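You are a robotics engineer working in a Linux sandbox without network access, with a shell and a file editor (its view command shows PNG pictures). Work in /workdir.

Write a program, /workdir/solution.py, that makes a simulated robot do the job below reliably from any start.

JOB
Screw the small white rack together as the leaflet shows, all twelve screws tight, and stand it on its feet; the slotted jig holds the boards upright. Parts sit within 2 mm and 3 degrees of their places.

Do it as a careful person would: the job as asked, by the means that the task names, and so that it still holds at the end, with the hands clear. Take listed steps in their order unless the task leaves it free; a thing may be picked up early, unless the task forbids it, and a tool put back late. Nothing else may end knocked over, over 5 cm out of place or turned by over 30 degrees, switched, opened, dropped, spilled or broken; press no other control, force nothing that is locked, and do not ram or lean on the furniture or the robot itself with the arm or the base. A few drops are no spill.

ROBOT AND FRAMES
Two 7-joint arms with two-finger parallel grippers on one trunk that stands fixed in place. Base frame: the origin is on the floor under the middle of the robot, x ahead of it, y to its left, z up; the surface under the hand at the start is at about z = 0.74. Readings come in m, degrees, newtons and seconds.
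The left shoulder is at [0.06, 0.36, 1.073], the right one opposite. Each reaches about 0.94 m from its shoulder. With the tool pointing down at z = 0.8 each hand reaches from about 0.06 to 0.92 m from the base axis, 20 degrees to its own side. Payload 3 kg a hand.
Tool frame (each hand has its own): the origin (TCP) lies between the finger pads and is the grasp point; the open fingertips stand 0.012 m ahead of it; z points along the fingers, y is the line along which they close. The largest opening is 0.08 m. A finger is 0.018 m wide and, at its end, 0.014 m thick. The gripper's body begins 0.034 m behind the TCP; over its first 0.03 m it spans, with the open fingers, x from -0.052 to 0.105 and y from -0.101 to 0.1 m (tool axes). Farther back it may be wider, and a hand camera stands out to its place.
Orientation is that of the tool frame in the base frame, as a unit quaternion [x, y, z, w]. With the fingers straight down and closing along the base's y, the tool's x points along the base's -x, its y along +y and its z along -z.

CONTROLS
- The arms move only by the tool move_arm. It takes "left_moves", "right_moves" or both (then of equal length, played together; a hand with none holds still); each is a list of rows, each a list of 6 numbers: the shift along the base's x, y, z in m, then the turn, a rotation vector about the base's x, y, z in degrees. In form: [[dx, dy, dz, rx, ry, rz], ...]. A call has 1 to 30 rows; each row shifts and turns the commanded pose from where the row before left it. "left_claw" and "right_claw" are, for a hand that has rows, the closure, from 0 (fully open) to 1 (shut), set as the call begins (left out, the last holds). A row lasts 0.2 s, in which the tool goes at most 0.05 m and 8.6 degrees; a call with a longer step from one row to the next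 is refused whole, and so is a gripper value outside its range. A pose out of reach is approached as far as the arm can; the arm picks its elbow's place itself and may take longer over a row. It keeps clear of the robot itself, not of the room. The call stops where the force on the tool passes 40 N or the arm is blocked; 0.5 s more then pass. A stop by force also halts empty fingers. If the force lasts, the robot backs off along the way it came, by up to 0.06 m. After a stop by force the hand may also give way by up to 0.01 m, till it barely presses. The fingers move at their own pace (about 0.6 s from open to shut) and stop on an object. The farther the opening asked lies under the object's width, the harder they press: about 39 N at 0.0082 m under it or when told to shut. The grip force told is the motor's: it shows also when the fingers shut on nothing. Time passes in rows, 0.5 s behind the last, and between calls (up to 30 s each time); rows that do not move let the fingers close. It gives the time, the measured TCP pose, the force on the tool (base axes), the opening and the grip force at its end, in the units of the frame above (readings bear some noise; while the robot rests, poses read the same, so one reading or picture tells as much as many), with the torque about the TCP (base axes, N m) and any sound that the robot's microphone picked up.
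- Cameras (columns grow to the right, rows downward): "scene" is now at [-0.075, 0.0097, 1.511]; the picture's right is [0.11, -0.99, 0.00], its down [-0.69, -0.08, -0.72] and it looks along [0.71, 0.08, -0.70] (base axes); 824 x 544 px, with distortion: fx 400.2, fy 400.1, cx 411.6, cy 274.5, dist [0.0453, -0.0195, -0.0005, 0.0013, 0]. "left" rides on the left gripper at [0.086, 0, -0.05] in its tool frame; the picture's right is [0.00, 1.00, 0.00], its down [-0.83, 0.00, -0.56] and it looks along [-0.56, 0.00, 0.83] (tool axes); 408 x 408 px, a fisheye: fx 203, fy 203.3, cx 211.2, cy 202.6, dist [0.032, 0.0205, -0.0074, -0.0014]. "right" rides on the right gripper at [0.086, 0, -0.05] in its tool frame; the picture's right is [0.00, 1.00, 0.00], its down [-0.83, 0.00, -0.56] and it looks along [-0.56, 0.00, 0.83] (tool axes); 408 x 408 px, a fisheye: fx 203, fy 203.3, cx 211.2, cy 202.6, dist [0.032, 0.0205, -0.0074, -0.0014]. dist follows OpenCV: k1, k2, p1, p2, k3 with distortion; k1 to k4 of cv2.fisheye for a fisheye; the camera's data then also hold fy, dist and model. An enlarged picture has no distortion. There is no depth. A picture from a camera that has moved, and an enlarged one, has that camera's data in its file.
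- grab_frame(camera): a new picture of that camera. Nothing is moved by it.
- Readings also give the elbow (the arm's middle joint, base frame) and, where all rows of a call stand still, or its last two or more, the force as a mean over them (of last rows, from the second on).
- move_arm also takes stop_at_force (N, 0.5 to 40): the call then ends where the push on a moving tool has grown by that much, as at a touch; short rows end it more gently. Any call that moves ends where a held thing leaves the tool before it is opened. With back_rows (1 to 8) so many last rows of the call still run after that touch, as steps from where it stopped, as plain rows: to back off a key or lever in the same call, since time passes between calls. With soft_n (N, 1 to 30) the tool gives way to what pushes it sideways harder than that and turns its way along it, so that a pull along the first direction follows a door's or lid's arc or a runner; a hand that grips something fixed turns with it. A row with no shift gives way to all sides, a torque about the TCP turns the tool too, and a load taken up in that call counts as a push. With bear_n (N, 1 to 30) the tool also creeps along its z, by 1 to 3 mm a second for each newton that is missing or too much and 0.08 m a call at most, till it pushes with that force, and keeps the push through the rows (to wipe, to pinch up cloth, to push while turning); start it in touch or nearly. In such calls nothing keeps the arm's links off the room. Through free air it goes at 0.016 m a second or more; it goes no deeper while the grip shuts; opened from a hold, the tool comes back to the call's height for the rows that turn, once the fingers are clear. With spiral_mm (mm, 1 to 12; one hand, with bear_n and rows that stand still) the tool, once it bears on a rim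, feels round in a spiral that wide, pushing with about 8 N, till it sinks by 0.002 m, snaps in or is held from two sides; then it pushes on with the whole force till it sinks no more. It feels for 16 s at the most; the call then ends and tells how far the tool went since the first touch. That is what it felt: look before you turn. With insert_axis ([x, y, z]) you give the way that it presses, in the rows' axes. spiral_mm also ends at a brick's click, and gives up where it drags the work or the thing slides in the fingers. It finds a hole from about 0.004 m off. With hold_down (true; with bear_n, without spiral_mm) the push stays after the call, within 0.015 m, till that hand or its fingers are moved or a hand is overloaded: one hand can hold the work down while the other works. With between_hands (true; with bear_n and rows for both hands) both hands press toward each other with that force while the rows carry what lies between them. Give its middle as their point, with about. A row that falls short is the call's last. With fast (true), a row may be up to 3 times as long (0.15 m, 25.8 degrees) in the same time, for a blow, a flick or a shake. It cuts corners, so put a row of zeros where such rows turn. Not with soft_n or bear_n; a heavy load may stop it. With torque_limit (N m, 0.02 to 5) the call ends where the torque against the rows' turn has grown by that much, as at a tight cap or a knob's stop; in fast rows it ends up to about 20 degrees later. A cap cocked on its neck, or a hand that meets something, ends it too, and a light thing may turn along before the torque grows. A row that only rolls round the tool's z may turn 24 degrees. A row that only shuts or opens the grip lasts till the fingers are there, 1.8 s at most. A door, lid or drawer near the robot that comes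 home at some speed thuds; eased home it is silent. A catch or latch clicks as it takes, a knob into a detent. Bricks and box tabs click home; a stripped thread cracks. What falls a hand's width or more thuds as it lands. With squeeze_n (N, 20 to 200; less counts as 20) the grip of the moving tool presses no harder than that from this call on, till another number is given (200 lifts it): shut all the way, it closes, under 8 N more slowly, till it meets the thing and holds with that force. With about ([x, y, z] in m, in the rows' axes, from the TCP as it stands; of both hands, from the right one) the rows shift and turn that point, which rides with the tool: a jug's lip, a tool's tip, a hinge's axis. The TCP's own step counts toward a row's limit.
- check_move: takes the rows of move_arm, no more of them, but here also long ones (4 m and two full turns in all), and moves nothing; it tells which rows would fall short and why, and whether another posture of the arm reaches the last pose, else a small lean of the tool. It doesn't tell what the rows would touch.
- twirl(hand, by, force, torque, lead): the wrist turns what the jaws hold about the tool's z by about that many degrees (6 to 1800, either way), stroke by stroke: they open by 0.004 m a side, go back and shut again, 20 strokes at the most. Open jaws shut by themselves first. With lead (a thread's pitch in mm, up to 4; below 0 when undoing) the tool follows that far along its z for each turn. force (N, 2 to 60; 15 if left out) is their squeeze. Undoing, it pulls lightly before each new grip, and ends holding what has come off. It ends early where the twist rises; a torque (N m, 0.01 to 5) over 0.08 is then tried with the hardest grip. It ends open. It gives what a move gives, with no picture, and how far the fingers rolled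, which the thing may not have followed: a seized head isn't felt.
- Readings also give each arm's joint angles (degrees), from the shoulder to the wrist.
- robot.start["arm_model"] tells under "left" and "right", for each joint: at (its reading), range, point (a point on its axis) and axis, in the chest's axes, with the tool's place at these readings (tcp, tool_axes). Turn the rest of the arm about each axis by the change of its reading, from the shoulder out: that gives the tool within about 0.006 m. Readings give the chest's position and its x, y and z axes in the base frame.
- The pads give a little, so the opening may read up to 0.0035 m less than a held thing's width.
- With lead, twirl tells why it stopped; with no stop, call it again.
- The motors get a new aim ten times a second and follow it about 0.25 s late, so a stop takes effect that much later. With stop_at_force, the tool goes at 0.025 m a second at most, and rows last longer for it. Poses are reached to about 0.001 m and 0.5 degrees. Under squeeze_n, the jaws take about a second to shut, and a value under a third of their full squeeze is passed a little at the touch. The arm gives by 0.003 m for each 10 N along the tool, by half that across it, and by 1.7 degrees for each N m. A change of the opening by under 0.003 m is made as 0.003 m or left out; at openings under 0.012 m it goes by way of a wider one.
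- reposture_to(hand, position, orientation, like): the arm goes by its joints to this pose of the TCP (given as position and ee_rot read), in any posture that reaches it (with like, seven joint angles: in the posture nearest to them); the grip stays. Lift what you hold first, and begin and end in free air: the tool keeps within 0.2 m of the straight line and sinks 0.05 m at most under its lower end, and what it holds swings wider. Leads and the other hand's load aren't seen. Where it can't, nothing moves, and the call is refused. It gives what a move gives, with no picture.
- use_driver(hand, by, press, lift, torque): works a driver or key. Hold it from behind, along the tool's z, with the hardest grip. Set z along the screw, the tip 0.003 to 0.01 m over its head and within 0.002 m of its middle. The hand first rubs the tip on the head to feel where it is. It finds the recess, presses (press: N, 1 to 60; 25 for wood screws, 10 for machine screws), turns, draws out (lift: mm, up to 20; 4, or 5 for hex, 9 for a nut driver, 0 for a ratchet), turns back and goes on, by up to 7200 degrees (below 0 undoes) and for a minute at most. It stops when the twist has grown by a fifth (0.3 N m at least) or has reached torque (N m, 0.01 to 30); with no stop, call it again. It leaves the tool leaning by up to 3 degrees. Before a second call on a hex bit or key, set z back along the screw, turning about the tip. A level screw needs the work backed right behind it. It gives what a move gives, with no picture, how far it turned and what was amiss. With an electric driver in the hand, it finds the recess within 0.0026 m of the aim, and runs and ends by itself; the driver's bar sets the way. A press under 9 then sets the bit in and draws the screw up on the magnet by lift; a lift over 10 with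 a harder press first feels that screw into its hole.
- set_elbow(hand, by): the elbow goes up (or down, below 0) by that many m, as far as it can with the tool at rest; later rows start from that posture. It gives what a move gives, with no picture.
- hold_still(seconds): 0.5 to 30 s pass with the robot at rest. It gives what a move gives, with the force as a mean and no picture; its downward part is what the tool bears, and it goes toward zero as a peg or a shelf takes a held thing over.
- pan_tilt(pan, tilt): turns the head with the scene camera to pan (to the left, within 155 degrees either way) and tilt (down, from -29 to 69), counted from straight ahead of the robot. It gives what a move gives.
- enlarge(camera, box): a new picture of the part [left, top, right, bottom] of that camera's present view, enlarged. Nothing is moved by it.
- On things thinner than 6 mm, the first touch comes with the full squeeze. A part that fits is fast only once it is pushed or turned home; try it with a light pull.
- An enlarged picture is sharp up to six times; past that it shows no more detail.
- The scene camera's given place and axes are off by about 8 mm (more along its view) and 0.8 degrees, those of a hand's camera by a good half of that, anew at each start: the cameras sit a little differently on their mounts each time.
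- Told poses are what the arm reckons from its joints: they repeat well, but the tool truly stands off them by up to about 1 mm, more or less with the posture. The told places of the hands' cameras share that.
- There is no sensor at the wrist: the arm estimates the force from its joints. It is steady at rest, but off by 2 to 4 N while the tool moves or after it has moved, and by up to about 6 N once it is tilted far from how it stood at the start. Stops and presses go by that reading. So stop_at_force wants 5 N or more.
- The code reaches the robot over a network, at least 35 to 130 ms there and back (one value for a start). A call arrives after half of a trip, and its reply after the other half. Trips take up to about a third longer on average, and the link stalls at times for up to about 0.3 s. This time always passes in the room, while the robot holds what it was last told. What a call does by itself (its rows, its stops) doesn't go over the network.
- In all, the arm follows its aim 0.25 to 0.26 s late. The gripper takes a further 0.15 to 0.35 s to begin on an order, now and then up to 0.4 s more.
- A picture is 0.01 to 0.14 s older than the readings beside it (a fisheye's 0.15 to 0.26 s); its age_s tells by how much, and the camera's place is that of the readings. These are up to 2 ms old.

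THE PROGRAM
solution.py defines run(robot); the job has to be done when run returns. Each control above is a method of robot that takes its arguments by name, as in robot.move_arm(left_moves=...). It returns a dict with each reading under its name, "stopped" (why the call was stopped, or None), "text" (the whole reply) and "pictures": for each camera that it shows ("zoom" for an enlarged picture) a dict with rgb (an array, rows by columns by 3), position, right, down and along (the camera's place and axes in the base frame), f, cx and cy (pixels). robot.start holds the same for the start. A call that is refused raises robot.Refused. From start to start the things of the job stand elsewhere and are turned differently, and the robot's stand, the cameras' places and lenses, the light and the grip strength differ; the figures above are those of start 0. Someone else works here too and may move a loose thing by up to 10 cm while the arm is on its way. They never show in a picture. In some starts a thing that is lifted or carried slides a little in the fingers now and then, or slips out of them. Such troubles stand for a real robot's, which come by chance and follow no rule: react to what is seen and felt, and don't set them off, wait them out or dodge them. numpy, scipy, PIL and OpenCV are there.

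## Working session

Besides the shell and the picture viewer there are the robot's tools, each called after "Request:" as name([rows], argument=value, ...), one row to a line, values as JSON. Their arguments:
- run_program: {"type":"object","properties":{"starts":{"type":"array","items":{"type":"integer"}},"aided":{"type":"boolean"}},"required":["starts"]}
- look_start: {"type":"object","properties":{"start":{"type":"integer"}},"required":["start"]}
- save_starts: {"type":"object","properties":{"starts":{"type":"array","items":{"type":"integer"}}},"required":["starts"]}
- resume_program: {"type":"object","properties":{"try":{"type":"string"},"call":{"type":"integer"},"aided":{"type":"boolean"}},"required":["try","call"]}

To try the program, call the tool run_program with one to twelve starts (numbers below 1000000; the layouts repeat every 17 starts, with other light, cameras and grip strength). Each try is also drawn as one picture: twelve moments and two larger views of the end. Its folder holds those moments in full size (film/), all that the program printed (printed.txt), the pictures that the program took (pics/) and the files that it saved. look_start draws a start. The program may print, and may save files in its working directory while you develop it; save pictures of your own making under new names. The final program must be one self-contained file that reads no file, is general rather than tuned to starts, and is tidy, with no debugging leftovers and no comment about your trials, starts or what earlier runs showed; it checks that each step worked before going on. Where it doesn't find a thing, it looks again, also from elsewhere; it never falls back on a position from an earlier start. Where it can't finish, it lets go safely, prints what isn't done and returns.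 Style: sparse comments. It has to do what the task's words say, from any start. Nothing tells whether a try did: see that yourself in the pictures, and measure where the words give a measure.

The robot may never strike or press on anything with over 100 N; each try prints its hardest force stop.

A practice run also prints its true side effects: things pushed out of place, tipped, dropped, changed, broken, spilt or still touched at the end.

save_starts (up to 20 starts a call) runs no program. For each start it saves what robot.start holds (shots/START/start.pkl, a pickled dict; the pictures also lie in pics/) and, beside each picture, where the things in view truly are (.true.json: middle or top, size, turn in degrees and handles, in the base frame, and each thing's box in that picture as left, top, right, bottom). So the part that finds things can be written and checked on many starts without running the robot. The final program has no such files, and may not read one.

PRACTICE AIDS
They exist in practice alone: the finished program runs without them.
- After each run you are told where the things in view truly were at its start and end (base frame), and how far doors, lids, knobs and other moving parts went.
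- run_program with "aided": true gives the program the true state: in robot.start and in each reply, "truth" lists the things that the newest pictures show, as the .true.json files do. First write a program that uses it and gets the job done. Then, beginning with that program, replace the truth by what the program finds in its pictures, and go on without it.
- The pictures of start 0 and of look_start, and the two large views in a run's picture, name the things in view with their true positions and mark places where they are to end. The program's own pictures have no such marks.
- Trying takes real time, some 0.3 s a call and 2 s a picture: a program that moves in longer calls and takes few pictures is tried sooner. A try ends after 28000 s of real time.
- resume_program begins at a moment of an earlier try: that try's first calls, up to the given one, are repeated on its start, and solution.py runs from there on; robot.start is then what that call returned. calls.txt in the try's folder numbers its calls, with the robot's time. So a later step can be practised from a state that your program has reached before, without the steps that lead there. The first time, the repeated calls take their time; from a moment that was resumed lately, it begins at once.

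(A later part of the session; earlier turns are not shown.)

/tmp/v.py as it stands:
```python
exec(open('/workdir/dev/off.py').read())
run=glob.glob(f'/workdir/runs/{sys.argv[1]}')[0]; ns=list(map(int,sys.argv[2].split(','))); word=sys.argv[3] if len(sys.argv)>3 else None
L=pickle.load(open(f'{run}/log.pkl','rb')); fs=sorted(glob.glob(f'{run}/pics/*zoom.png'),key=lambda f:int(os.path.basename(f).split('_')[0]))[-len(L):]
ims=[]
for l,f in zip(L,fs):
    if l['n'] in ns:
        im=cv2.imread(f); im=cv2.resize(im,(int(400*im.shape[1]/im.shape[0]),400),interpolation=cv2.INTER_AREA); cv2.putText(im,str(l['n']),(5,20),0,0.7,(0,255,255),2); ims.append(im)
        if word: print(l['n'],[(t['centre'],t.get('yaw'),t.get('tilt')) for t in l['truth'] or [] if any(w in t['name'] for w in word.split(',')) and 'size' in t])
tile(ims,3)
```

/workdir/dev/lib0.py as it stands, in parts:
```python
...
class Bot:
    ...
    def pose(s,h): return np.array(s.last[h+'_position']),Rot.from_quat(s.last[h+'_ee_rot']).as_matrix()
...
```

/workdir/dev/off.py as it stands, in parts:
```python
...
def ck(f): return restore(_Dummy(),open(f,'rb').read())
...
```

```bash
cd /workdir; sed -n '/STEP 6/,$p' runs/049_start64/notes.txt | cut -c1-130 | head -n 5; grep -n "touch\|trying" runs/049_start64/notes.txt | cut -c1-110 | head -n 8; cat > /tmp/t5.py <<'EOF'
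exec(open('/workdir/dev/off.py').read())
for k in (1,2,3,6):
    j=ck(f'/workdir/runs/049_start64/ck_{k}.pkl'); print(k,j.table,[(t.shape.name,t.pose.p.round(3).tolist()) for t in j.things if t.shape.name in('board','jig','insert')])
EOF
python /tmp/t5.py | cut -c1-260
```

```text
 376.3 #270 STEP 6 stand the boards in the jig cpu 85 wall 23:53:26
 379.1 #272 edges board 126 0.93 [0.7905 0.3627 0.7956] [ 0.   0.  -1.5]
 380.8 #274 edges board 132 0.97 [0.7908 0.3619 0.7956] [ 0.    0.   -1.61]
 385.4 #278 the board slipped from the left hand; trying again
 387.4 #280 edges board 47 0.34 [0.7927 0.3593 0.8393] [ 0.   -0.11 -2.93]
5:  39.8 #33 touch -0.10661165709147102
10:  75.5 #63 touch 1.4272594254084447
56: 212.2 #171 the fingers missed the screw; trying again
98: 385.4 #278 the board slipped from the left hand; trying again
112: 402.5 #293 cannot find the board again; trying again
126: 417.9 #308 cannot find the board again; trying again
1 0.7400634387939203 []
2 0.7400634387939203 [('jig', [0.846, 0.024, 0.78]), ('board', [0.787, 0.364, 0.796]), ('board', [0.788, 0.414, 0.796]), ('board', [0.789, 0.464, 0.796]), ('insert', [0.788, 0.414, 0.796])]
3 0.7400634387939203 [('jig', [0.846, 0.024, 0.78]), ('board', [0.787, 0.364, 0.796]), ('board', [0.788, 0.414, 0.796]), ('board', [0.789, 0.464, 0.796]), ('insert', [0.788, 0.414, 0.796])]
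6 0.7400634387939203 [('jig', [0.676, 0.003, 0.78]), ('board', [0.787, 0.364, 0.796]), ('board', [0.788, 0.414, 0.796]), ('board', [0.789, 0.464, 0.796]), ('insert', [0.788, 0.414, 0.796])]
```

```bash
cd /workdir; grep -h "trying" runs/049_start*/notes.txt | sed 's/^ *[0-9.]* #[0-9]* //' | cut -c1-70 | sort | uniq -c | sort -rn; grep -n "slipped" runs/049_start*/notes.txt | cut -c1-110; grep -v "edges\|holes \|spot\|elbow\|shifts" runs/049_start67/notes.txt | sed -n '/STEP 3/,$p' | cut -c1-120 | awk 'NR<=400' | grep -n "stroke\|raked\|trying\|STEP\|down st\|spiral" | head -n 40
```

```text
     46 the fingers missed the driver (opening 5.9 mm); trying again
     14 the screw has rolled; trying again
     12 no clear way for the right hand; trying again
      8 the fingers missed the screw; trying again
      5 the views of the frame disagree; trying again
      5 the screw does not go home; trying again
      3 the screw is not where it was; trying again
      3 the jig is not where it was; trying again
      3 the jig does not slide; trying again
      3 the bit does not find the recess; trying again
      3 no clear way for the left hand; trying again
      3 cannot find the second frame again; trying again
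      2 the screw is not in the fingers; trying again
      2 cannot find the board again; trying again
      1 there is no room for the screw on the holder; trying again
      1 the hole is not where it was; trying again
      1 the fingers missed the driver (opening 48.7 mm); trying again
      1 the driver does not go into its stand; trying again
      1 the board slipped from the left hand; trying again
      1 stopped in row 5 (left hand): the force on the tool passed its limit a
      1 stopped in row 3 (left hand): the force on the tool passed its limit a
      1 stopped in row 2 (left hand): the force on the tool passed its limit a
      1 stopped in row 10 (right hand): the held thing left the tool; the comm
runs/049_start64/notes.txt:98: 385.4 #278 the board slipped from the left hand; trying again
1: 119.3 #105 STEP 3 clear the work place cpu 12 wall 23:44:17
20: 224.8 #169 the screw has rolled; trying again
27: 263.2 #187 STEP 4 fetch the jig cpu 42 wall 23:48:43
29: 285.9 #199 STEP 5 lay out the screws cpu 42 wall 23:49:09
30: 285.9 #199 stroke 2.7 7 [0.053 0.031 0.012]
31: 325.5 #206 the fingers missed the driver (opening 48.7 mm); trying again
32: 341.2 #215 the fingers missed the driver (opening 5.9 mm); trying again
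33: 356.2 #223 the fingers missed the driver (opening 5.9 mm); trying again
34: 371.2 #231 the fingers missed the driver (opening 5.9 mm); trying again
36: 388.4 #254 stroke 3.5 13 [0.053 0.032 0.012]
37: 432.1 #261 the fingers missed the driver (opening 5.9 mm); trying again
38: 447.1 #269 the fingers missed the driver (opening 5.9 mm); trying again
39: 461.1 #276 the fingers missed the driver (opening 5.9 mm); trying again
40: 476.1 #284 the fingers missed the driver (opening 5.9 mm); trying again
42: 515.3 #326 stroke 4.0 7 [0.053 0.032 0.012]
43: 560.6 #334 the fingers missed the driver (opening 5.9 mm); trying again
44: 575.7 #341 the fingers missed the driver (opening 5.9 mm); trying again
45: 590.7 #348 the fingers missed the driver (opening 5.9 mm); trying again
46: 605.7 #355 the fingers missed the driver (opening 5.9 mm); trying again
48: 622.3 #377 stroke 4.5 13 [0.053 0.032 0.012]
49: 665.1 #384 the fingers missed the driver (opening 5.9 mm); trying again
50: 680.0 #392 the fingers missed the driver (opening 5.9 mm); trying again
51: 694.6 #400 the fingers missed the driver (opening 5.9 mm); trying again
52: 709.6 #408 the fingers missed the driver (opening 5.9 mm); trying again
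54: 727.0 #431 stroke 7.0 9 [0.053 0.032 0.012]
55: 771.0 #438 the fingers missed the driver (opening 5.9 mm); trying again
56: 786.0 #445 the fingers missed the driver (opening 5.9 mm); trying again
57: 801.2 #453 the fingers missed the driver (opening 5.9 mm); trying again
58: 816.3 #460 the fingers missed the driver (opening 5.9 mm); trying again
60: 854.2 #501 stroke 7.5 13 [0.053 0.032 0.012]
61: 899.6 #509 the fingers missed the driver (opening 5.9 mm); trying again
62: 913.3 #516 the fingers missed the driver (opening 5.9 mm); trying again
63: 927.3 #523 the fingers missed the driver (opening 5.9 mm); trying again
64: 942.6 #530 the fingers missed the driver (opening 5.9 mm); trying again
66: 956.5 #549 stroke 8.0 9 [0.054 0.032 0.012]
67:1000.2 #556 the fingers missed the driver (opening 5.9 mm); trying again
68:1014.3 #562 the fingers missed the driver (opening 5.9 mm); trying again
69:1028.3 #569 the fingers missed the driver (opening 5.9 mm); trying again
70:1041.8 #576 the fingers missed the driver (opening 5.9 mm); trying again
72:1083.2 #620 stroke 8.5 13 [0.053 0.032 0.012]
```

```bash
cd /workdir; sed -n '200,208p' runs/049_start67/calls.txt | tr '\n' ';'; python /tmp/v.py 049_start67 201,205,208 "electric cross screwdriver" | cut -c1-200; grep -B2 "has rolled" runs/049_start*/notes.txt | grep -v "^--" | grep "pinch\|spot" | sed 's/runs.049_start//; s/.notes.txt-//' | cut -c1-90 | paste - - | head -n 14
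```

```text
200 313.3 s move_arm;201 313.5 s enlarge;202 315.6 s move_arm;203 318.5 s move_arm;204 318.8 s enlarge;205 320.0 s move_arm;206 325.5 s move_arm;207 326.4 s set_elbow;208 328.6 s move_arm;201 [([0.824, -0.305, 0.901], -90.0, 0)]
52 195.7 #159 spot 1.0 [ 1.9571 -4.0452  0.    ] 1	53 209.7 #153 spot 0.99 [ 1.8496 -4.0618  0.    ] 2
56 771.4 #546 pinch [[1.0, 0.0, 8.0], [-29.0, 0.0, 10.0]] 3	56 774.4 #548 spot 1.0 [3.8604 3.4229 0.    ] 0
56 800.0 #570 pinch [[1.0, -0.0, 8.0], [-29.0, -0.0, 10.0]] -2	56 802.5 #572 spot 1.0 [1.8968 3.6668 0.    ] -2
56 832.4 #596 pinch [[1.0, -0.0, 8.0], [-29.0, -0.0, 10.0]] -3	56 835.0 #598 spot 1.0 [6.5366 3.5153 0.    ] -2
56 868.4 #625 spot 1.0 [7.0417 4.8759 0.    ] 4	56 904.8 #654 spot 1.0 [2.119  3.6594 0.    ] -1
56 904.8 #654 pinch [[1.0, -0.0, 8.0], [-29.0, -0.0, 10.0]] 0	56 906.5 #656 spot 0.99 [1.8332 3.704  0.    ] 0
561380.1 #1012 spot 1.0 [2.1717 4.6954 0.    ] 0	561477.7 #1087 pinch [[4.0, 1.0, 9.0], [-25.0, -6.0, 13.0]] 40
561481.1 #1089 spot 1.0 [6.0929 0.0573 0.    ] 18	57 356.0 #240 spot 0.91 [ 0.7181 -0.5429 -7.3101] 1
66 319.9 #277 pinch [[-0.0, -4.0, 4.0], [23.0, 15.0, 7.0]] -82	66 337.8 #279 spot 0.93 [-1.3523  2.8748 -3.4295] -1
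66 780.0 #578 spot 0.95 [7.7222 1.0745 0.    ] -3	67 216.4 #166 pinch [[1.0, 1.0, 9.0], [-27.0, -8.0, 15.0]] 172
67 224.8 #169 spot 0.83 [-5.3068  8.9903 -7.2537] -157	
```

View /tmp/a.png

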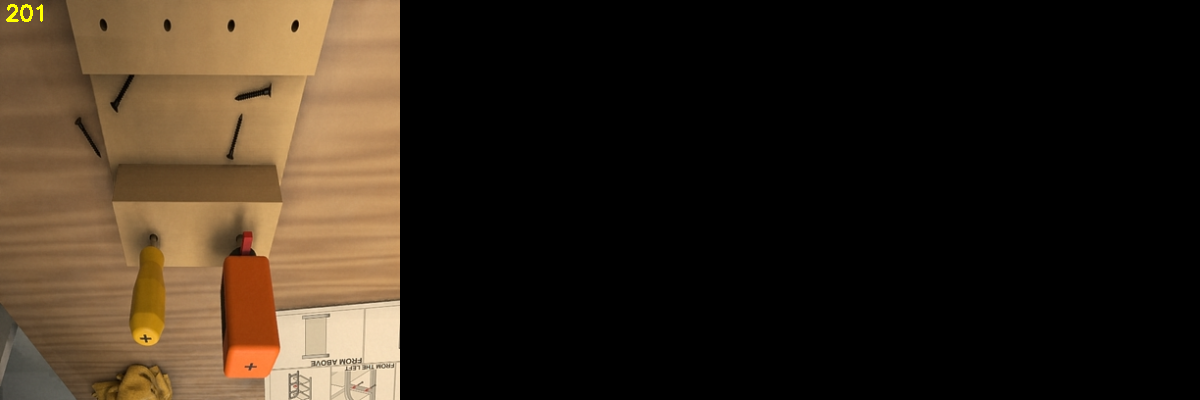

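```bash
cd /workdir; ls; wc -l src/*.py; cat dev/full.sh dev/r.sh dev/b.sh dev/ed.py
```

```text
__pycache__
dev
pics
runs
shots
solution.py
src
start0
   199 src/a_geometry.py
   241 src/b_arm.py
    56 src/c_view.py
   125 src/d_shapes.py
   195 src/e_find.py
   111 src/e_screws.py
   221 src/f_bench.py
   160 src/g_stock.py
   174 src/h_parts.py
    61 src/h_tool.py
   482 src/i_screws.py
   137 src/j_driving.py
   149 src/k_rack.py
  2311 total
#!/bin/bash
# full.sh [ck first-step [last-step]] : dev build that runs the steps with checkpoints
cd /workdir
dev/b.sh $1 <<EOT
def run(robot):
    j=restore(robot,CK) if 'CK' in globals() else fresh(robot,Builder)
    def go():
        steps=j.steps()
        for k in range(${2:-0},${3:-14}):
            name,step,tries=steps[k]; j.robot.tag=f's{k}'; j.note('STEP',k,name,'cpu',round(time.process_time()),'wall',time.strftime('%H:%M:%S'))
            j.persist(step,tries=tries)
            checkpoint(j,k+1)
        print('DONE')
    guarded(j,go)
EOT
#!/bin/bash
# r.sh ck first last [setup code]
cd /workdir
dev/b.sh $1 <<EOT
def run(robot):
    j=restore(robot,CK)
    $4
    def go():
        steps=j.steps()
        for k in range($2,$3):
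            name,step,tries=steps[k]; j.robot.tag=f's{k}'; j.note('STEP',k,name,'cpu',round(time.process_time()),'wall',time.strftime('%H:%M:%S'))
            j.persist(step,tries=tries)
            checkpoint(j,k+1)
        print('DONE')
    guarded(j,go)
EOT
#!/bin/bash
# b.sh [checkpoint.pkl] <<< code : all src + dev helpers + CK + stdin -> solution.py
cd /workdir; { cat src/[a-y]_*.py dev/rec.py; if [ -n "$1" ]; then python -c "import base64,zlib,sys;print('CK=zlib.decompress(base64.b64decode(%r))'%base64.b64encode(zlib.compress(open('$1','rb').read())).decode())"; fi; cat -; } > solution.py; python -m py_compile solution.py
import glob
def F(f): return glob.glob(f'/workdir/src/{f}*.py')[0]
def sub(f,a,b):
    f=F(f); s=open(f).read(); assert s.count(a)==1,(f,a[:60],s.count(a)); open(f,'w').write(s.replace(a,b))
def between(f,a,z,b):
    f=F(f); s=open(f).read(); assert s.count(a)==1,(f,a,s.count(a)); i=s.index(a); j=s.index(z,i+1) if z else len(s); open(f,'w').write(s[:i]+b+s[j:])
```

```bash
cd /workdir; cat src/a_geometry.py src/b_arm.py src/c_view.py
```

```text
"""Assemble the desk rack: boards into the jig, frames on top, twelve screws, then stand it up."""
import contextlib
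import itertools

import cv2
import numpy as np
from scipy.optimize import least_squares
from scipy.spatial.transform import Rotation

X, Y, Z = np.eye(3)


class Trouble(Exception):
    """A step did not work out."""


class Bump(Trouble):
    """A move was stopped or fell short."""


class Lost(Trouble):
    """The held thing left the fingers."""


# ---------------------------------------------------------------- geometry

def unit(v):
    v = np.asarray(v, float)
    return v / np.linalg.norm(v, axis=-1, keepdims=True)


def wrap(degrees, period=360):
    return (degrees + period / 2) % period - period / 2


def whole_steps(values, step):
    return np.round(values / step - 0.05 * np.sign(values)) * step


def spin(degrees):
    return Rotation.from_rotvec(np.asarray(degrees, float), degrees=True).as_matrix()


def spin_of(matrix):
    return Rotation.from_matrix(matrix).as_rotvec(degrees=True)


def spin_between(a, b):
    axis = np.cross(unit(a), unit(b))
    sine = np.linalg.norm(axis)
    return spin(axis / max(sine, 1e-12) * np.degrees(np.arctan2(sine, unit(a) @ unit(b))))


def heading(v):
    return np.degrees(np.arctan2(v[1], v[0]))


def level(yaw):
    return np.array([np.cos(np.radians(yaw)), np.sin(np.radians(yaw)), 0.0])


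def attitude(yaw=0, tilt=0, roll=0):
    """Fingers down, pitched toward the heading; with roll 0 the camera is on the near side."""
    return spin(Z * yaw) @ spin(-Y * tilt) @ np.diag([-1.0, 1, -1]) @ spin(Z * roll)


class Pose:
    def __init__(self, p=(0, 0, 0), R=None):
        self.p = np.array(p, float)
        self.R = np.eye(3) if R is None else np.array(R, float)

    @staticmethod
    def flat(x, y, z, yaw):
        return Pose((x, y, z), spin(Z * yaw))

    @staticmethod
    def holding(local, place, R):
        """The pose with axes R that has its point `local` at `place`."""
        return Pose(np.asarray(place) - R @ np.asarray(local), R)

    def __call__(self, points):
        return self.p + np.asarray(points, float) @ self.R.T

    def __matmul__(self, other):
        return Pose(self(other.p), self.R @ other.R)

    def __add__(self, shift):
        return Pose(self.p + shift, self.R)

    def __sub__(self, shift):
        return Pose(self.p - shift, self.R)

    @property
    def yaw(self):
        return heading(self.R[:, 0])

    def local(self, points):
        return (np.asarray(points, float) - self.p) @ self.R

    def inverse(self):
        return Pose(-self.p @ self.R, self.R.T)

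    def at_height(self, z):
        return Pose((self.p[0], self.p[1], z), self.R)

    def turned(self, R, about=None):
        about = self.p if about is None else about
        return Pose(about + R @ (self.p - about), R @ self.R)

    def back(self, distance):
        return self - self.R[:, 2] * distance

    def nudged(self, six):
        """Shifted (m) and turned (degrees) in its own axes."""
        return self @ Pose(six[:3], spin(six[3:]))

    def apart(self, other):
        return np.linalg.norm(other.p - self.p), np.linalg.norm(spin_of(other.R @ self.R.T))

    def toward(self, other, step, turn, about=(0, 0, 0)):
        """Poses on the way to another; the own point `about` goes straight."""
        start, end, twist = self(about), other(about), spin_of(other.R @ self.R.T)
        angle = np.linalg.norm(twist)
        way = np.linalg.norm(end - start) + np.radians(angle) * np.linalg.norm(about)
        count = max(1, int(np.ceil(max(way / step, angle / turn))))
        return [Pose.holding(about, start + (end - start) * k, spin(twist * k) @ self.R)
                for k in np.arange(1, count + 1) / count]


class Boxes:
    """Oriented boxes: middles, axes and half sizes."""

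    def __init__(self, *spans):
        spans = np.array(spans, float).reshape(-1, 3, 2)
        self.c, self.h = spans.mean(2), np.ptp(spans, axis=2) / 2
        self.R = np.tile(np.eye(3), (len(spans), 1, 1))

    @staticmethod
    def of(c, R, h):
        boxes = Boxes()
        boxes.c, boxes.R, boxes.h = c, R, h
        return boxes

    def __add__(self, other):
        return Boxes.of(*(np.concatenate([getattr(self, k), getattr(other, k)]) for k in 'cRh'))

    def at(self, pose):
        return Boxes.of(pose(self.c), pose.R @ self.R, self.h)

    def grown(self, margin):
        return Boxes.of(self.c, self.R, self.h + margin)

    def near(self, point, distance):
        outside = np.maximum(abs(np.einsum('bki,bk->bi', self.R, point - self.c)) - self.h, 0)
        keep = np.linalg.norm(outside, axis=1) < distance
        return Boxes.of(self.c[keep], self.R[keep], self.h[keep])

    def corners(self):
        signs = np.array(list(itertools.product((-1, 1), repeat=3)))
        return (self.c[:, None] + np.einsum('bij,bkj->bki', self.R, self.h[:, None] * signs)).reshape(-1, 3)

    def gap(self, other):
        """A lower bound of the distance to the other boxes, by separating axes."""
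        if not len(self.c) or not len(other.c):
            return 1.0
        C = np.einsum('aki,bkj->abij', self.R, other.R)
        t = np.einsum('aki,abk->abi', self.R, other.c[None] - self.c[:, None])
        A, ha, hb = abs(C), self.h[:, None], other.h[None]
        gaps = np.maximum((abs(t) - ha - (A * hb[:, :, None]).sum(3)).max(2),
                          (abs((C * t[..., None]).sum(2)) - hb - (A * ha[..., None]).sum(2)).max(2))
        a, b = np.nonzero(gaps < 0.03)
        if len(a):
            C, A, t, ha, hb = C[a, b], A[a, b], t[a, b, :, None], self.h[a, :, None], other.h[b, None]
            i, j = [1, 2, 0], [2, 0, 1]
            cross = (abs(t[:, j] * C[:, i] - t[:, i] * C[:, j]) - ha[:, i] * A[:, j] - ha[:, j] * A[:, i]
                     - hb[..., i] * A[..., j] - hb[..., j] * A[..., i])
            sine = np.sqrt(np.maximum(1 - C * C, 0))
            cross = np.where(sine > 0.02, cross / np.maximum(sine, 0.02), -1)
            gaps[a, b] = np.maximum(gaps[a, b], cross.max((1, 2)))
        return gaps.min()

    def edges(self):
        """Each edge as its two ends and the outward normals of its two faces."""
        found = []
        for c, R, h in zip(self.c, self.R, self.h):
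            for axis, s, t in itertools.product(range(3), (-1, 1), (-1, 1)):
                i, j = (axis + 1) % 3, (axis + 2) % 3
                middle = c + s * h[i] * R[:, i] + t * h[j] * R[:, j]
                found.append([middle - h[axis] * R[:, axis], middle + h[axis] * R[:, axis], s * R[:, i], t * R[:, j]])
        return np.array(found)

    def hide(self, eye, points):
        """Which of the points lie behind a box, seen from the eye; a box right at the eye is the camera's own."""
        start = np.einsum('bki,bk->bi', self.R, eye - self.c)[None]
        way = np.einsum('bki,nk->nbi', self.R, points - eye)
        way = np.where(abs(way) < 1e-9, 1e-9, way)
        near, far = (-self.h + 3e-4 - start) / way, (self.h - 3e-4 - start) / way
        enter, leave = np.minimum(near, far).max(2), np.maximum(near, far).min(2)
        return ((enter < leave) & (enter < 1) & (enter * np.linalg.norm(way, axis=2) > 0.015)).any(1)


# ---------------------------------------------------------------- the arms

JOINT_RANGE = np.array([[-164, 164], [-99, 99], [-164, 164], [38, 174], [-164, 164], [-33, 179], [-209, 119.0]])
UPPER_ARM, FOREARM, WRIST = np.array([[0.0825, 0, 0.316], [-0.0825, 0, 0.384], [-0.088, 0, 0.207]])
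FINGERTIP = 0.012
OPEN = 0.08
CAMERA = Pose((0.0863, 0, -0.0506), spin(-Y * 34.24) @ spin(Z * 90))
HAND = Boxes([(-0.022, 0.022), (-0.104, 0.104), (-0.07, -0.0355)],
             [(-0.029, 0.029), (-0.104, 0.104), (-0.15, -0.07)],
             [(-0.053, -0.02), (-0.018, 0.018), (-0.084, -0.044)],
             [(0.02, 0.085), (-0.009, 0.009), (-0.1, -0.068)],
             [(-0.046, 0.046), (-0.046, 0.046), (-0.3, -0.11)]
             ) + Boxes([(-0.0135, 0.0135), (-0.0135, 0.0135), (-0.026, -0.004)]).at(CAMERA)
FINGER = Boxes([(-0.009, 0.009), (0, 0.0148), (-0.006, FINGERTIP)],
               [(-0.01, 0.01), (0, 0.02), (-0.016, -0.006)],
               [(-0.0105, 0.0105), (0, 0.026), (-0.034, -0.016)])


def fingers(width):
    middles = FINGER.c + Y * width / 2
    return Boxes.of(middles, FINGER.R, FINGER.h) + Boxes.of(middles * [1, -1, 1], FINGER.R, FINGER.h)


def reach_down(R):
    """How far the fingers reach below the TCP in this attitude."""
    return -fingers(0).at(Pose(R=R)).corners()[:, 2].min()


def turn_z(angle):
    c, s, zero = np.cos(angle), np.sin(angle), np.zeros_like(angle)
    return np.stack([c, -s, zero, s, c, zero, zero, zero, zero + 1], -1).reshape(np.shape(angle) + (3, 3))


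def turn_y(angle):
    c, s, zero = np.cos(angle), np.sin(angle), np.zeros_like(angle)
    return np.stack([c, zero, s, zero, zero + 1, zero, -s, zero, c], -1).reshape(np.shape(angle) + (3, 3))


class Linkage:
    """Kinematics of one arm; sign is +1 for the right one."""

    def __init__(self, sign):
        self.sign = sign
        self.shoulder = np.array([0.06, -0.36 * sign, 1.073])

    def frames(self, joints):
        q, s = np.radians(joints), self.sign
        upper = turn_z(s * q[0]) @ turn_y(q[1]) @ turn_z(s * q[2])
        fore = upper @ turn_y(q[3])
        last = fore @ turn_z(s * q[4]) @ turn_y(q[5])
        elbow = self.shoulder + upper @ UPPER_ARM
        wrist = elbow + fore @ FOREARM
        return (Pose(wrist, fore), Pose(wrist, fore @ turn_z(s * q[4])), Pose(wrist, last),
                Pose(wrist + last @ WRIST, last @ turn_z(s * q[6])))

    def boxes(self, joints):
        fore, tube, last, _ = self.frames(joints)
        side = sorted(self.sign * np.array([-0.06, 0.125]))
        return (Boxes([(-0.06, 0.15), (-0.08, 0.08), (-0.45, -0.22)]).at(fore)
                + Boxes([(-0.058, 0.058), side, (-0.24, 0.055)]).at(tube)
                + Boxes([(-0.09, 0.05), (-0.05, 0.05), (-0.05, 0.055)]).at(last))

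    def postures(self, pose, margin=4):
        """All joint sets that reach the pose, one for each step of the last joint."""
        s, q7 = self.sign, np.radians(np.arange(-208, 119, 1.0))
        last = pose.R @ turn_z(-s * q7)
        back = np.einsum('nij,ni->nj', last, self.shoulder - pose.p + last @ WRIST)
        a, b = np.linalg.norm(UPPER_ARM), np.linalg.norm(FOREARM)
        cosine = ((back * back).sum(1) - a * a - b * b) / (2 * a * b)
        q4 = np.arccos(np.clip(cosine, -1, 1)) + np.arcsin(UPPER_ARM[0] / a) - np.arcsin(FOREARM[0] / b)
        seen = -FOREARM - turn_y(-q4) @ UPPER_ARM
        share = seen[:, 2] / np.hypot(back[:, 0], back[:, 2])
        good = (abs(cosine) < 1) & (abs(share) < 1)
        q7, last, back, q4, seen, share = (v[good] for v in (q7, last, back, q4, seen, share))
        found = []
        for branch in (1, -1):
            q6 = np.arctan2(-back[:, 0], back[:, 2]) + branch * np.arccos(share)
            u = np.einsum('nij,nj->ni', turn_y(q6), back)
            q5 = np.arctan2(seen[:, 1], seen[:, 0]) - np.arctan2(u[:, 1], u[:, 0])
            upper = last @ turn_y(-q6) @ turn_z(-q5) @ turn_y(-q4)
            for e in (1, -1):
                found.append(np.c_[s * np.arctan2(e * upper[:, 1, 2], e * upper[:, 0, 2]),
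                                   e * np.arccos(np.clip(upper[:, 2, 2], -1, 1)),
                                   s * np.arctan2(e * upper[:, 2, 1], -e * upper[:, 2, 0]), q4, s * q5, q6, q7])
        joints = np.degrees(np.vstack(found))
        joints[:, :6] = wrap(joints[:, :6])
        return joints[((joints > JOINT_RANGE[:, 0] + margin) & (joints < JOINT_RANGE[:, 1] - margin)).all(1)]

    def easy(self, pose, margin=4):
        """The posture with the elbow up and the wrist unflipped, or None."""
        joints = self.postures(pose, margin)
        joints = joints[(abs(joints[:, 4]) < 75) & (abs(joints[:, 2]) < 50) & (abs(joints[:, 0]) < 75)]
        return joints[(joints[:, 2] ** 2 + 0.1 * joints[:, 4] ** 2).argmin()] if len(joints) else None

    def roomy(self, pose):
        """Postures far from the joints' limits and from a straight wrist, the best first."""
        joints = self.postures(pose)
        slack = np.minimum(joints - JOINT_RANGE[:, 0], JOINT_RANGE[:, 1] - joints)
        cost = ((np.maximum(30 - slack, 0) ** 2).sum(1) + np.maximum(30 - joints[:, 5], 0) ** 2
                + 0.1 * joints[:, 2] ** 2 + 0.05 * joints[:, 0] ** 2)
        return joints[cost.argsort()]

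    def nearest(self, pose, start):
        joints = self.postures(pose, 1)
        return joints[((joints - start) ** 2).sum(1).argmin()] if len(joints) else None


class Arm:
    def __init__(self, bench, side):
        self.bench, self.side = bench, side
        self.links = Linkage(1 if side == 'right' else -1)
        self.mount = CAMERA
        self.held, self.grip, self.held_width = None, Pose(), 0.0
        self.offset = np.zeros(3)
        self.aim = self.told

    def reading(self, name):
        return self.bench.state[f'{self.side}_{name}']

    @property
    def told(self):
        return Pose(self.offset + self.reading('position'), Rotation.from_quat(self.reading('ee_rot')).as_matrix())

    @property
    def joints(self):
        return np.array(self.reading('joint angles'))

    @property
    def flipped(self):
        return abs(self.joints[4]) > 85 or abs(self.joints[2]) > 60

    @property
    def width(self):
        return self.reading('grip_width')

    @property
    def force(self):
        return np.array(self.reading('ft_force'))

    def hand(self, pose, width=None, load=True):
        load = self.held.shape.solid.at(self.grip) if self.held and load else Boxes()
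        return (HAND + fingers(self.width if width is None else width) + load).at(pose)

    def carrying(self, pose):
        """The tool pose that puts the held thing at a pose."""
        return pose @ self.grip.inverse()

    def check_hold(self):
        if self.held:
            self.held.pose = self.told @ self.grip
            if self.width < 0.55 * self.held_width:
                name, self.held = self.held.shape.name, None
                raise Lost(f'the {name} slipped from the {self.side} hand')

    def take(self, thing, width, slack=0.004, **options):
        """Shut the fingers on a thing that is so wide."""
        self.move(width=0, **options)
        if not width - slack < self.width < width + slack / 2:
            raise Trouble(f'the fingers missed the {thing.shape.name} (opening {self.width * 1000:.1f} mm)')
        self.held, self.grip, self.held_width = thing, self.told.inverse() @ thing.pose, self.width

    def release(self, width):
        self.check_hold()
        self.held = None
        self.move(width=width)

    def body(self):
        return self.hand(self.told) + self.links.boxes(self.joints)

    def move(self, *poses, width=None, step=0.045, turn=8.0, rest=0, about=(0, 0, 0), feel=False, **options):
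        """Go through the poses. With `feel`, a stop is told instead of raised."""
        path = [self.aim]
        for pose in poses:
            path += path[-1].toward(pose, step, turn, about)
        rows = [[*map(float, b.p - a.p), *map(float, spin_of(b.R @ a.R.T))] for a, b in zip(path, path[1:])]
        rows += [[0.0] * 6] * max(rest, 0 if rows else 1)
        if width is not None:
            options[f'{self.side}_claw'] = float(np.clip(1 - width / OPEN, 0, 1))
        for first in range(0, len(rows), 30):
            stopped = self.bench.call('move_arm', **{f'{self.side}_moves': rows[first:first + 30]}, **options)['stopped']
            self.aim = self.told if stopped or 'bear_n' in options else path[min(first + 30, len(path) - 1)]
            self.check_hold()
            if stopped:
                if feel:
                    return stopped
                raise Bump(stopped)
        distance, angle = self.aim.apart(self.told)
        if not feel and (distance > 0.012 or angle > 5):
            self.aim = self.told
            raise Bump(f'the {self.side} arm fell short by {distance * 1000:.0f} mm, {angle:.0f} degrees')
        return None

    def settle(self, goal, about=(0, 0, 0), tries=2):
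        """Close in on a pose by the steady camera data; the arm goes in steps of 1 mm and half a degree."""
        for _ in range(tries):
            now = self.exact()
            twist = whole_steps(spin_of(goal.R @ now.R.T), 0.5)
            shift = whole_steps(goal(about) - now.turned(spin(twist))(about), 0.001)
            if not twist.any() and not shift.any():
                return
            self.move(self.aim.turned(spin(twist)) + shift, step=0.01, rest=2)

    def back_off(self, shift, **options):
        """Leave a contact, where the commanded pose has run ahead of the tool."""
        self.move(self.aim + shift, feel=True, **options)
        self.aim = self.told

    def raise_elbow(self):
        """A wrist that straightens flips over unless the elbow is up."""
        easy = self.links.easy(self.aim)
        if easy is not None and abs(self.joints - easy)[[2, 4]].min() > 10:
            before = self.joints
            self.bench.call('set_elbow', hand=self.side, by=0.3)
            self.bench.note('elbow', before, self.joints, easy, (self.told.p - self.aim.p) * 1e3)
            self.check_hold()

    def reposture(self, pose, joints):
        reply = self.bench.call('reposture_to', hand=self.side, position=(pose.p - self.offset).tolist(),
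                                orientation=Rotation.from_matrix(pose.R).as_quat().tolist(), like=joints.tolist())
        self.aim = self.told
        self.check_hold()
        if reply['stopped']:
            raise Bump(reply['stopped'])

    def look(self, points, pad=8):
        """An enlarged picture of the hand camera that takes in the points."""
        lens = self.bench.lens[self.side]
        local = (self.told @ self.mount).local(np.reshape(points, (-1, 3)))
        radius = np.hypot(local[:, 0], local[:, 1]) + 1e-9
        angle = np.minimum(np.arctan2(radius, local[:, 2]), 1.2)
        angle *= 1 + sum(k * angle ** (2 * n + 2) for n, k in enumerate(lens['dist']))
        pixels = np.array([lens['cx'], lens['cy']]) + lens['f'] * local[:, :2] * (angle / radius)[:, None]
        view = View(self.bench.enlarge(self.side, pixels, pad), self.mount)
        self.offset += view.tool.p - self.told.p
        return view

    def exact(self):
        """The tool's pose by the camera's data, which are steadier than the readings."""
        return self.look(self.told(Z * FINGERTIP)).tool


# ---------------------------------------------------------------- pictures

class View:
    """An undistorted picture with its camera's pose."""

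    def __init__(self, picture, mount=None):
        self.rgb = np.asarray(picture['rgb'])
        self.f, self.c = picture['f'], np.array([picture['cx'], picture['cy']])
        axes = np.c_[picture['right'], picture['down'], picture['along']]
        self.pose = Pose(picture['position'], Rotation.from_matrix(axes).as_matrix())
        self.tool = self.pose @ CAMERA.inverse()
        if mount is not None:
            self.pose = self.tool @ mount
        self.log = np.log(self.rgb.astype(np.float32) + 12)

    def project(self, points):
        local = self.pose.local(points)
        return self.c + self.f * local[..., :2] / np.maximum(local[..., 2:], 1e-4)

    def rays(self, pixels):
        flat = (np.asarray(pixels, float) - self.c) / self.f
        return unit(np.concatenate([flat, np.ones_like(flat[..., :1])], -1) @ self.pose.R.T)

    def hit(self, pixels, point, normal=Z):
        """Where the pixels' rays meet a plane."""
        rays = self.rays(pixels)
        return self.pose.p + rays * (((point - self.pose.p) @ normal) / (rays @ normal))[..., None]

    def sees(self, points, border=2):
        pixels = self.project(points)
        return ((pixels > border) & (pixels < np.array(self.rgb.shape[1::-1]) - 1 - border)).all(-1)

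    def scale(self, point):
        """Pixels to the metre at a point."""
        return self.f / self.pose.local(point)[..., 2]

    def sample(self, pixels, image=None):
        pixels = np.asarray(pixels, np.float32)
        return cv2.remap(self.log if image is None else image, pixels[..., 0], pixels[..., 1], cv2.INTER_LINEAR,
                         borderMode=cv2.BORDER_REPLICATE)

    def plan(self, points):
        """The picture (log of RGB) at a grid of points, smoothed to suit the grid."""
        rows, columns = points.shape[:2]
        pitch = np.linalg.norm(points[0, 1] - points[0, 0]) * abs(self.scale(points[rows // 2, columns // 2]))
        image = cv2.GaussianBlur(self.log, (0, 0), min(0.4 * pitch, 5)) if pitch > 1.3 else None
        return self.sample(self.project(points), image)


def grid(pose, half, pitch):
    """Points on the pose's xy plane; rows run along its y, columns along its x."""
    nx, ny = (int(round(h / pitch)) for h in np.broadcast_to(half, 2))
    y, x = np.mgrid[-ny:ny + 1, -nx:nx + 1] * pitch
    return pose(np.dstack([x, y, np.zeros_like(x)]))
```

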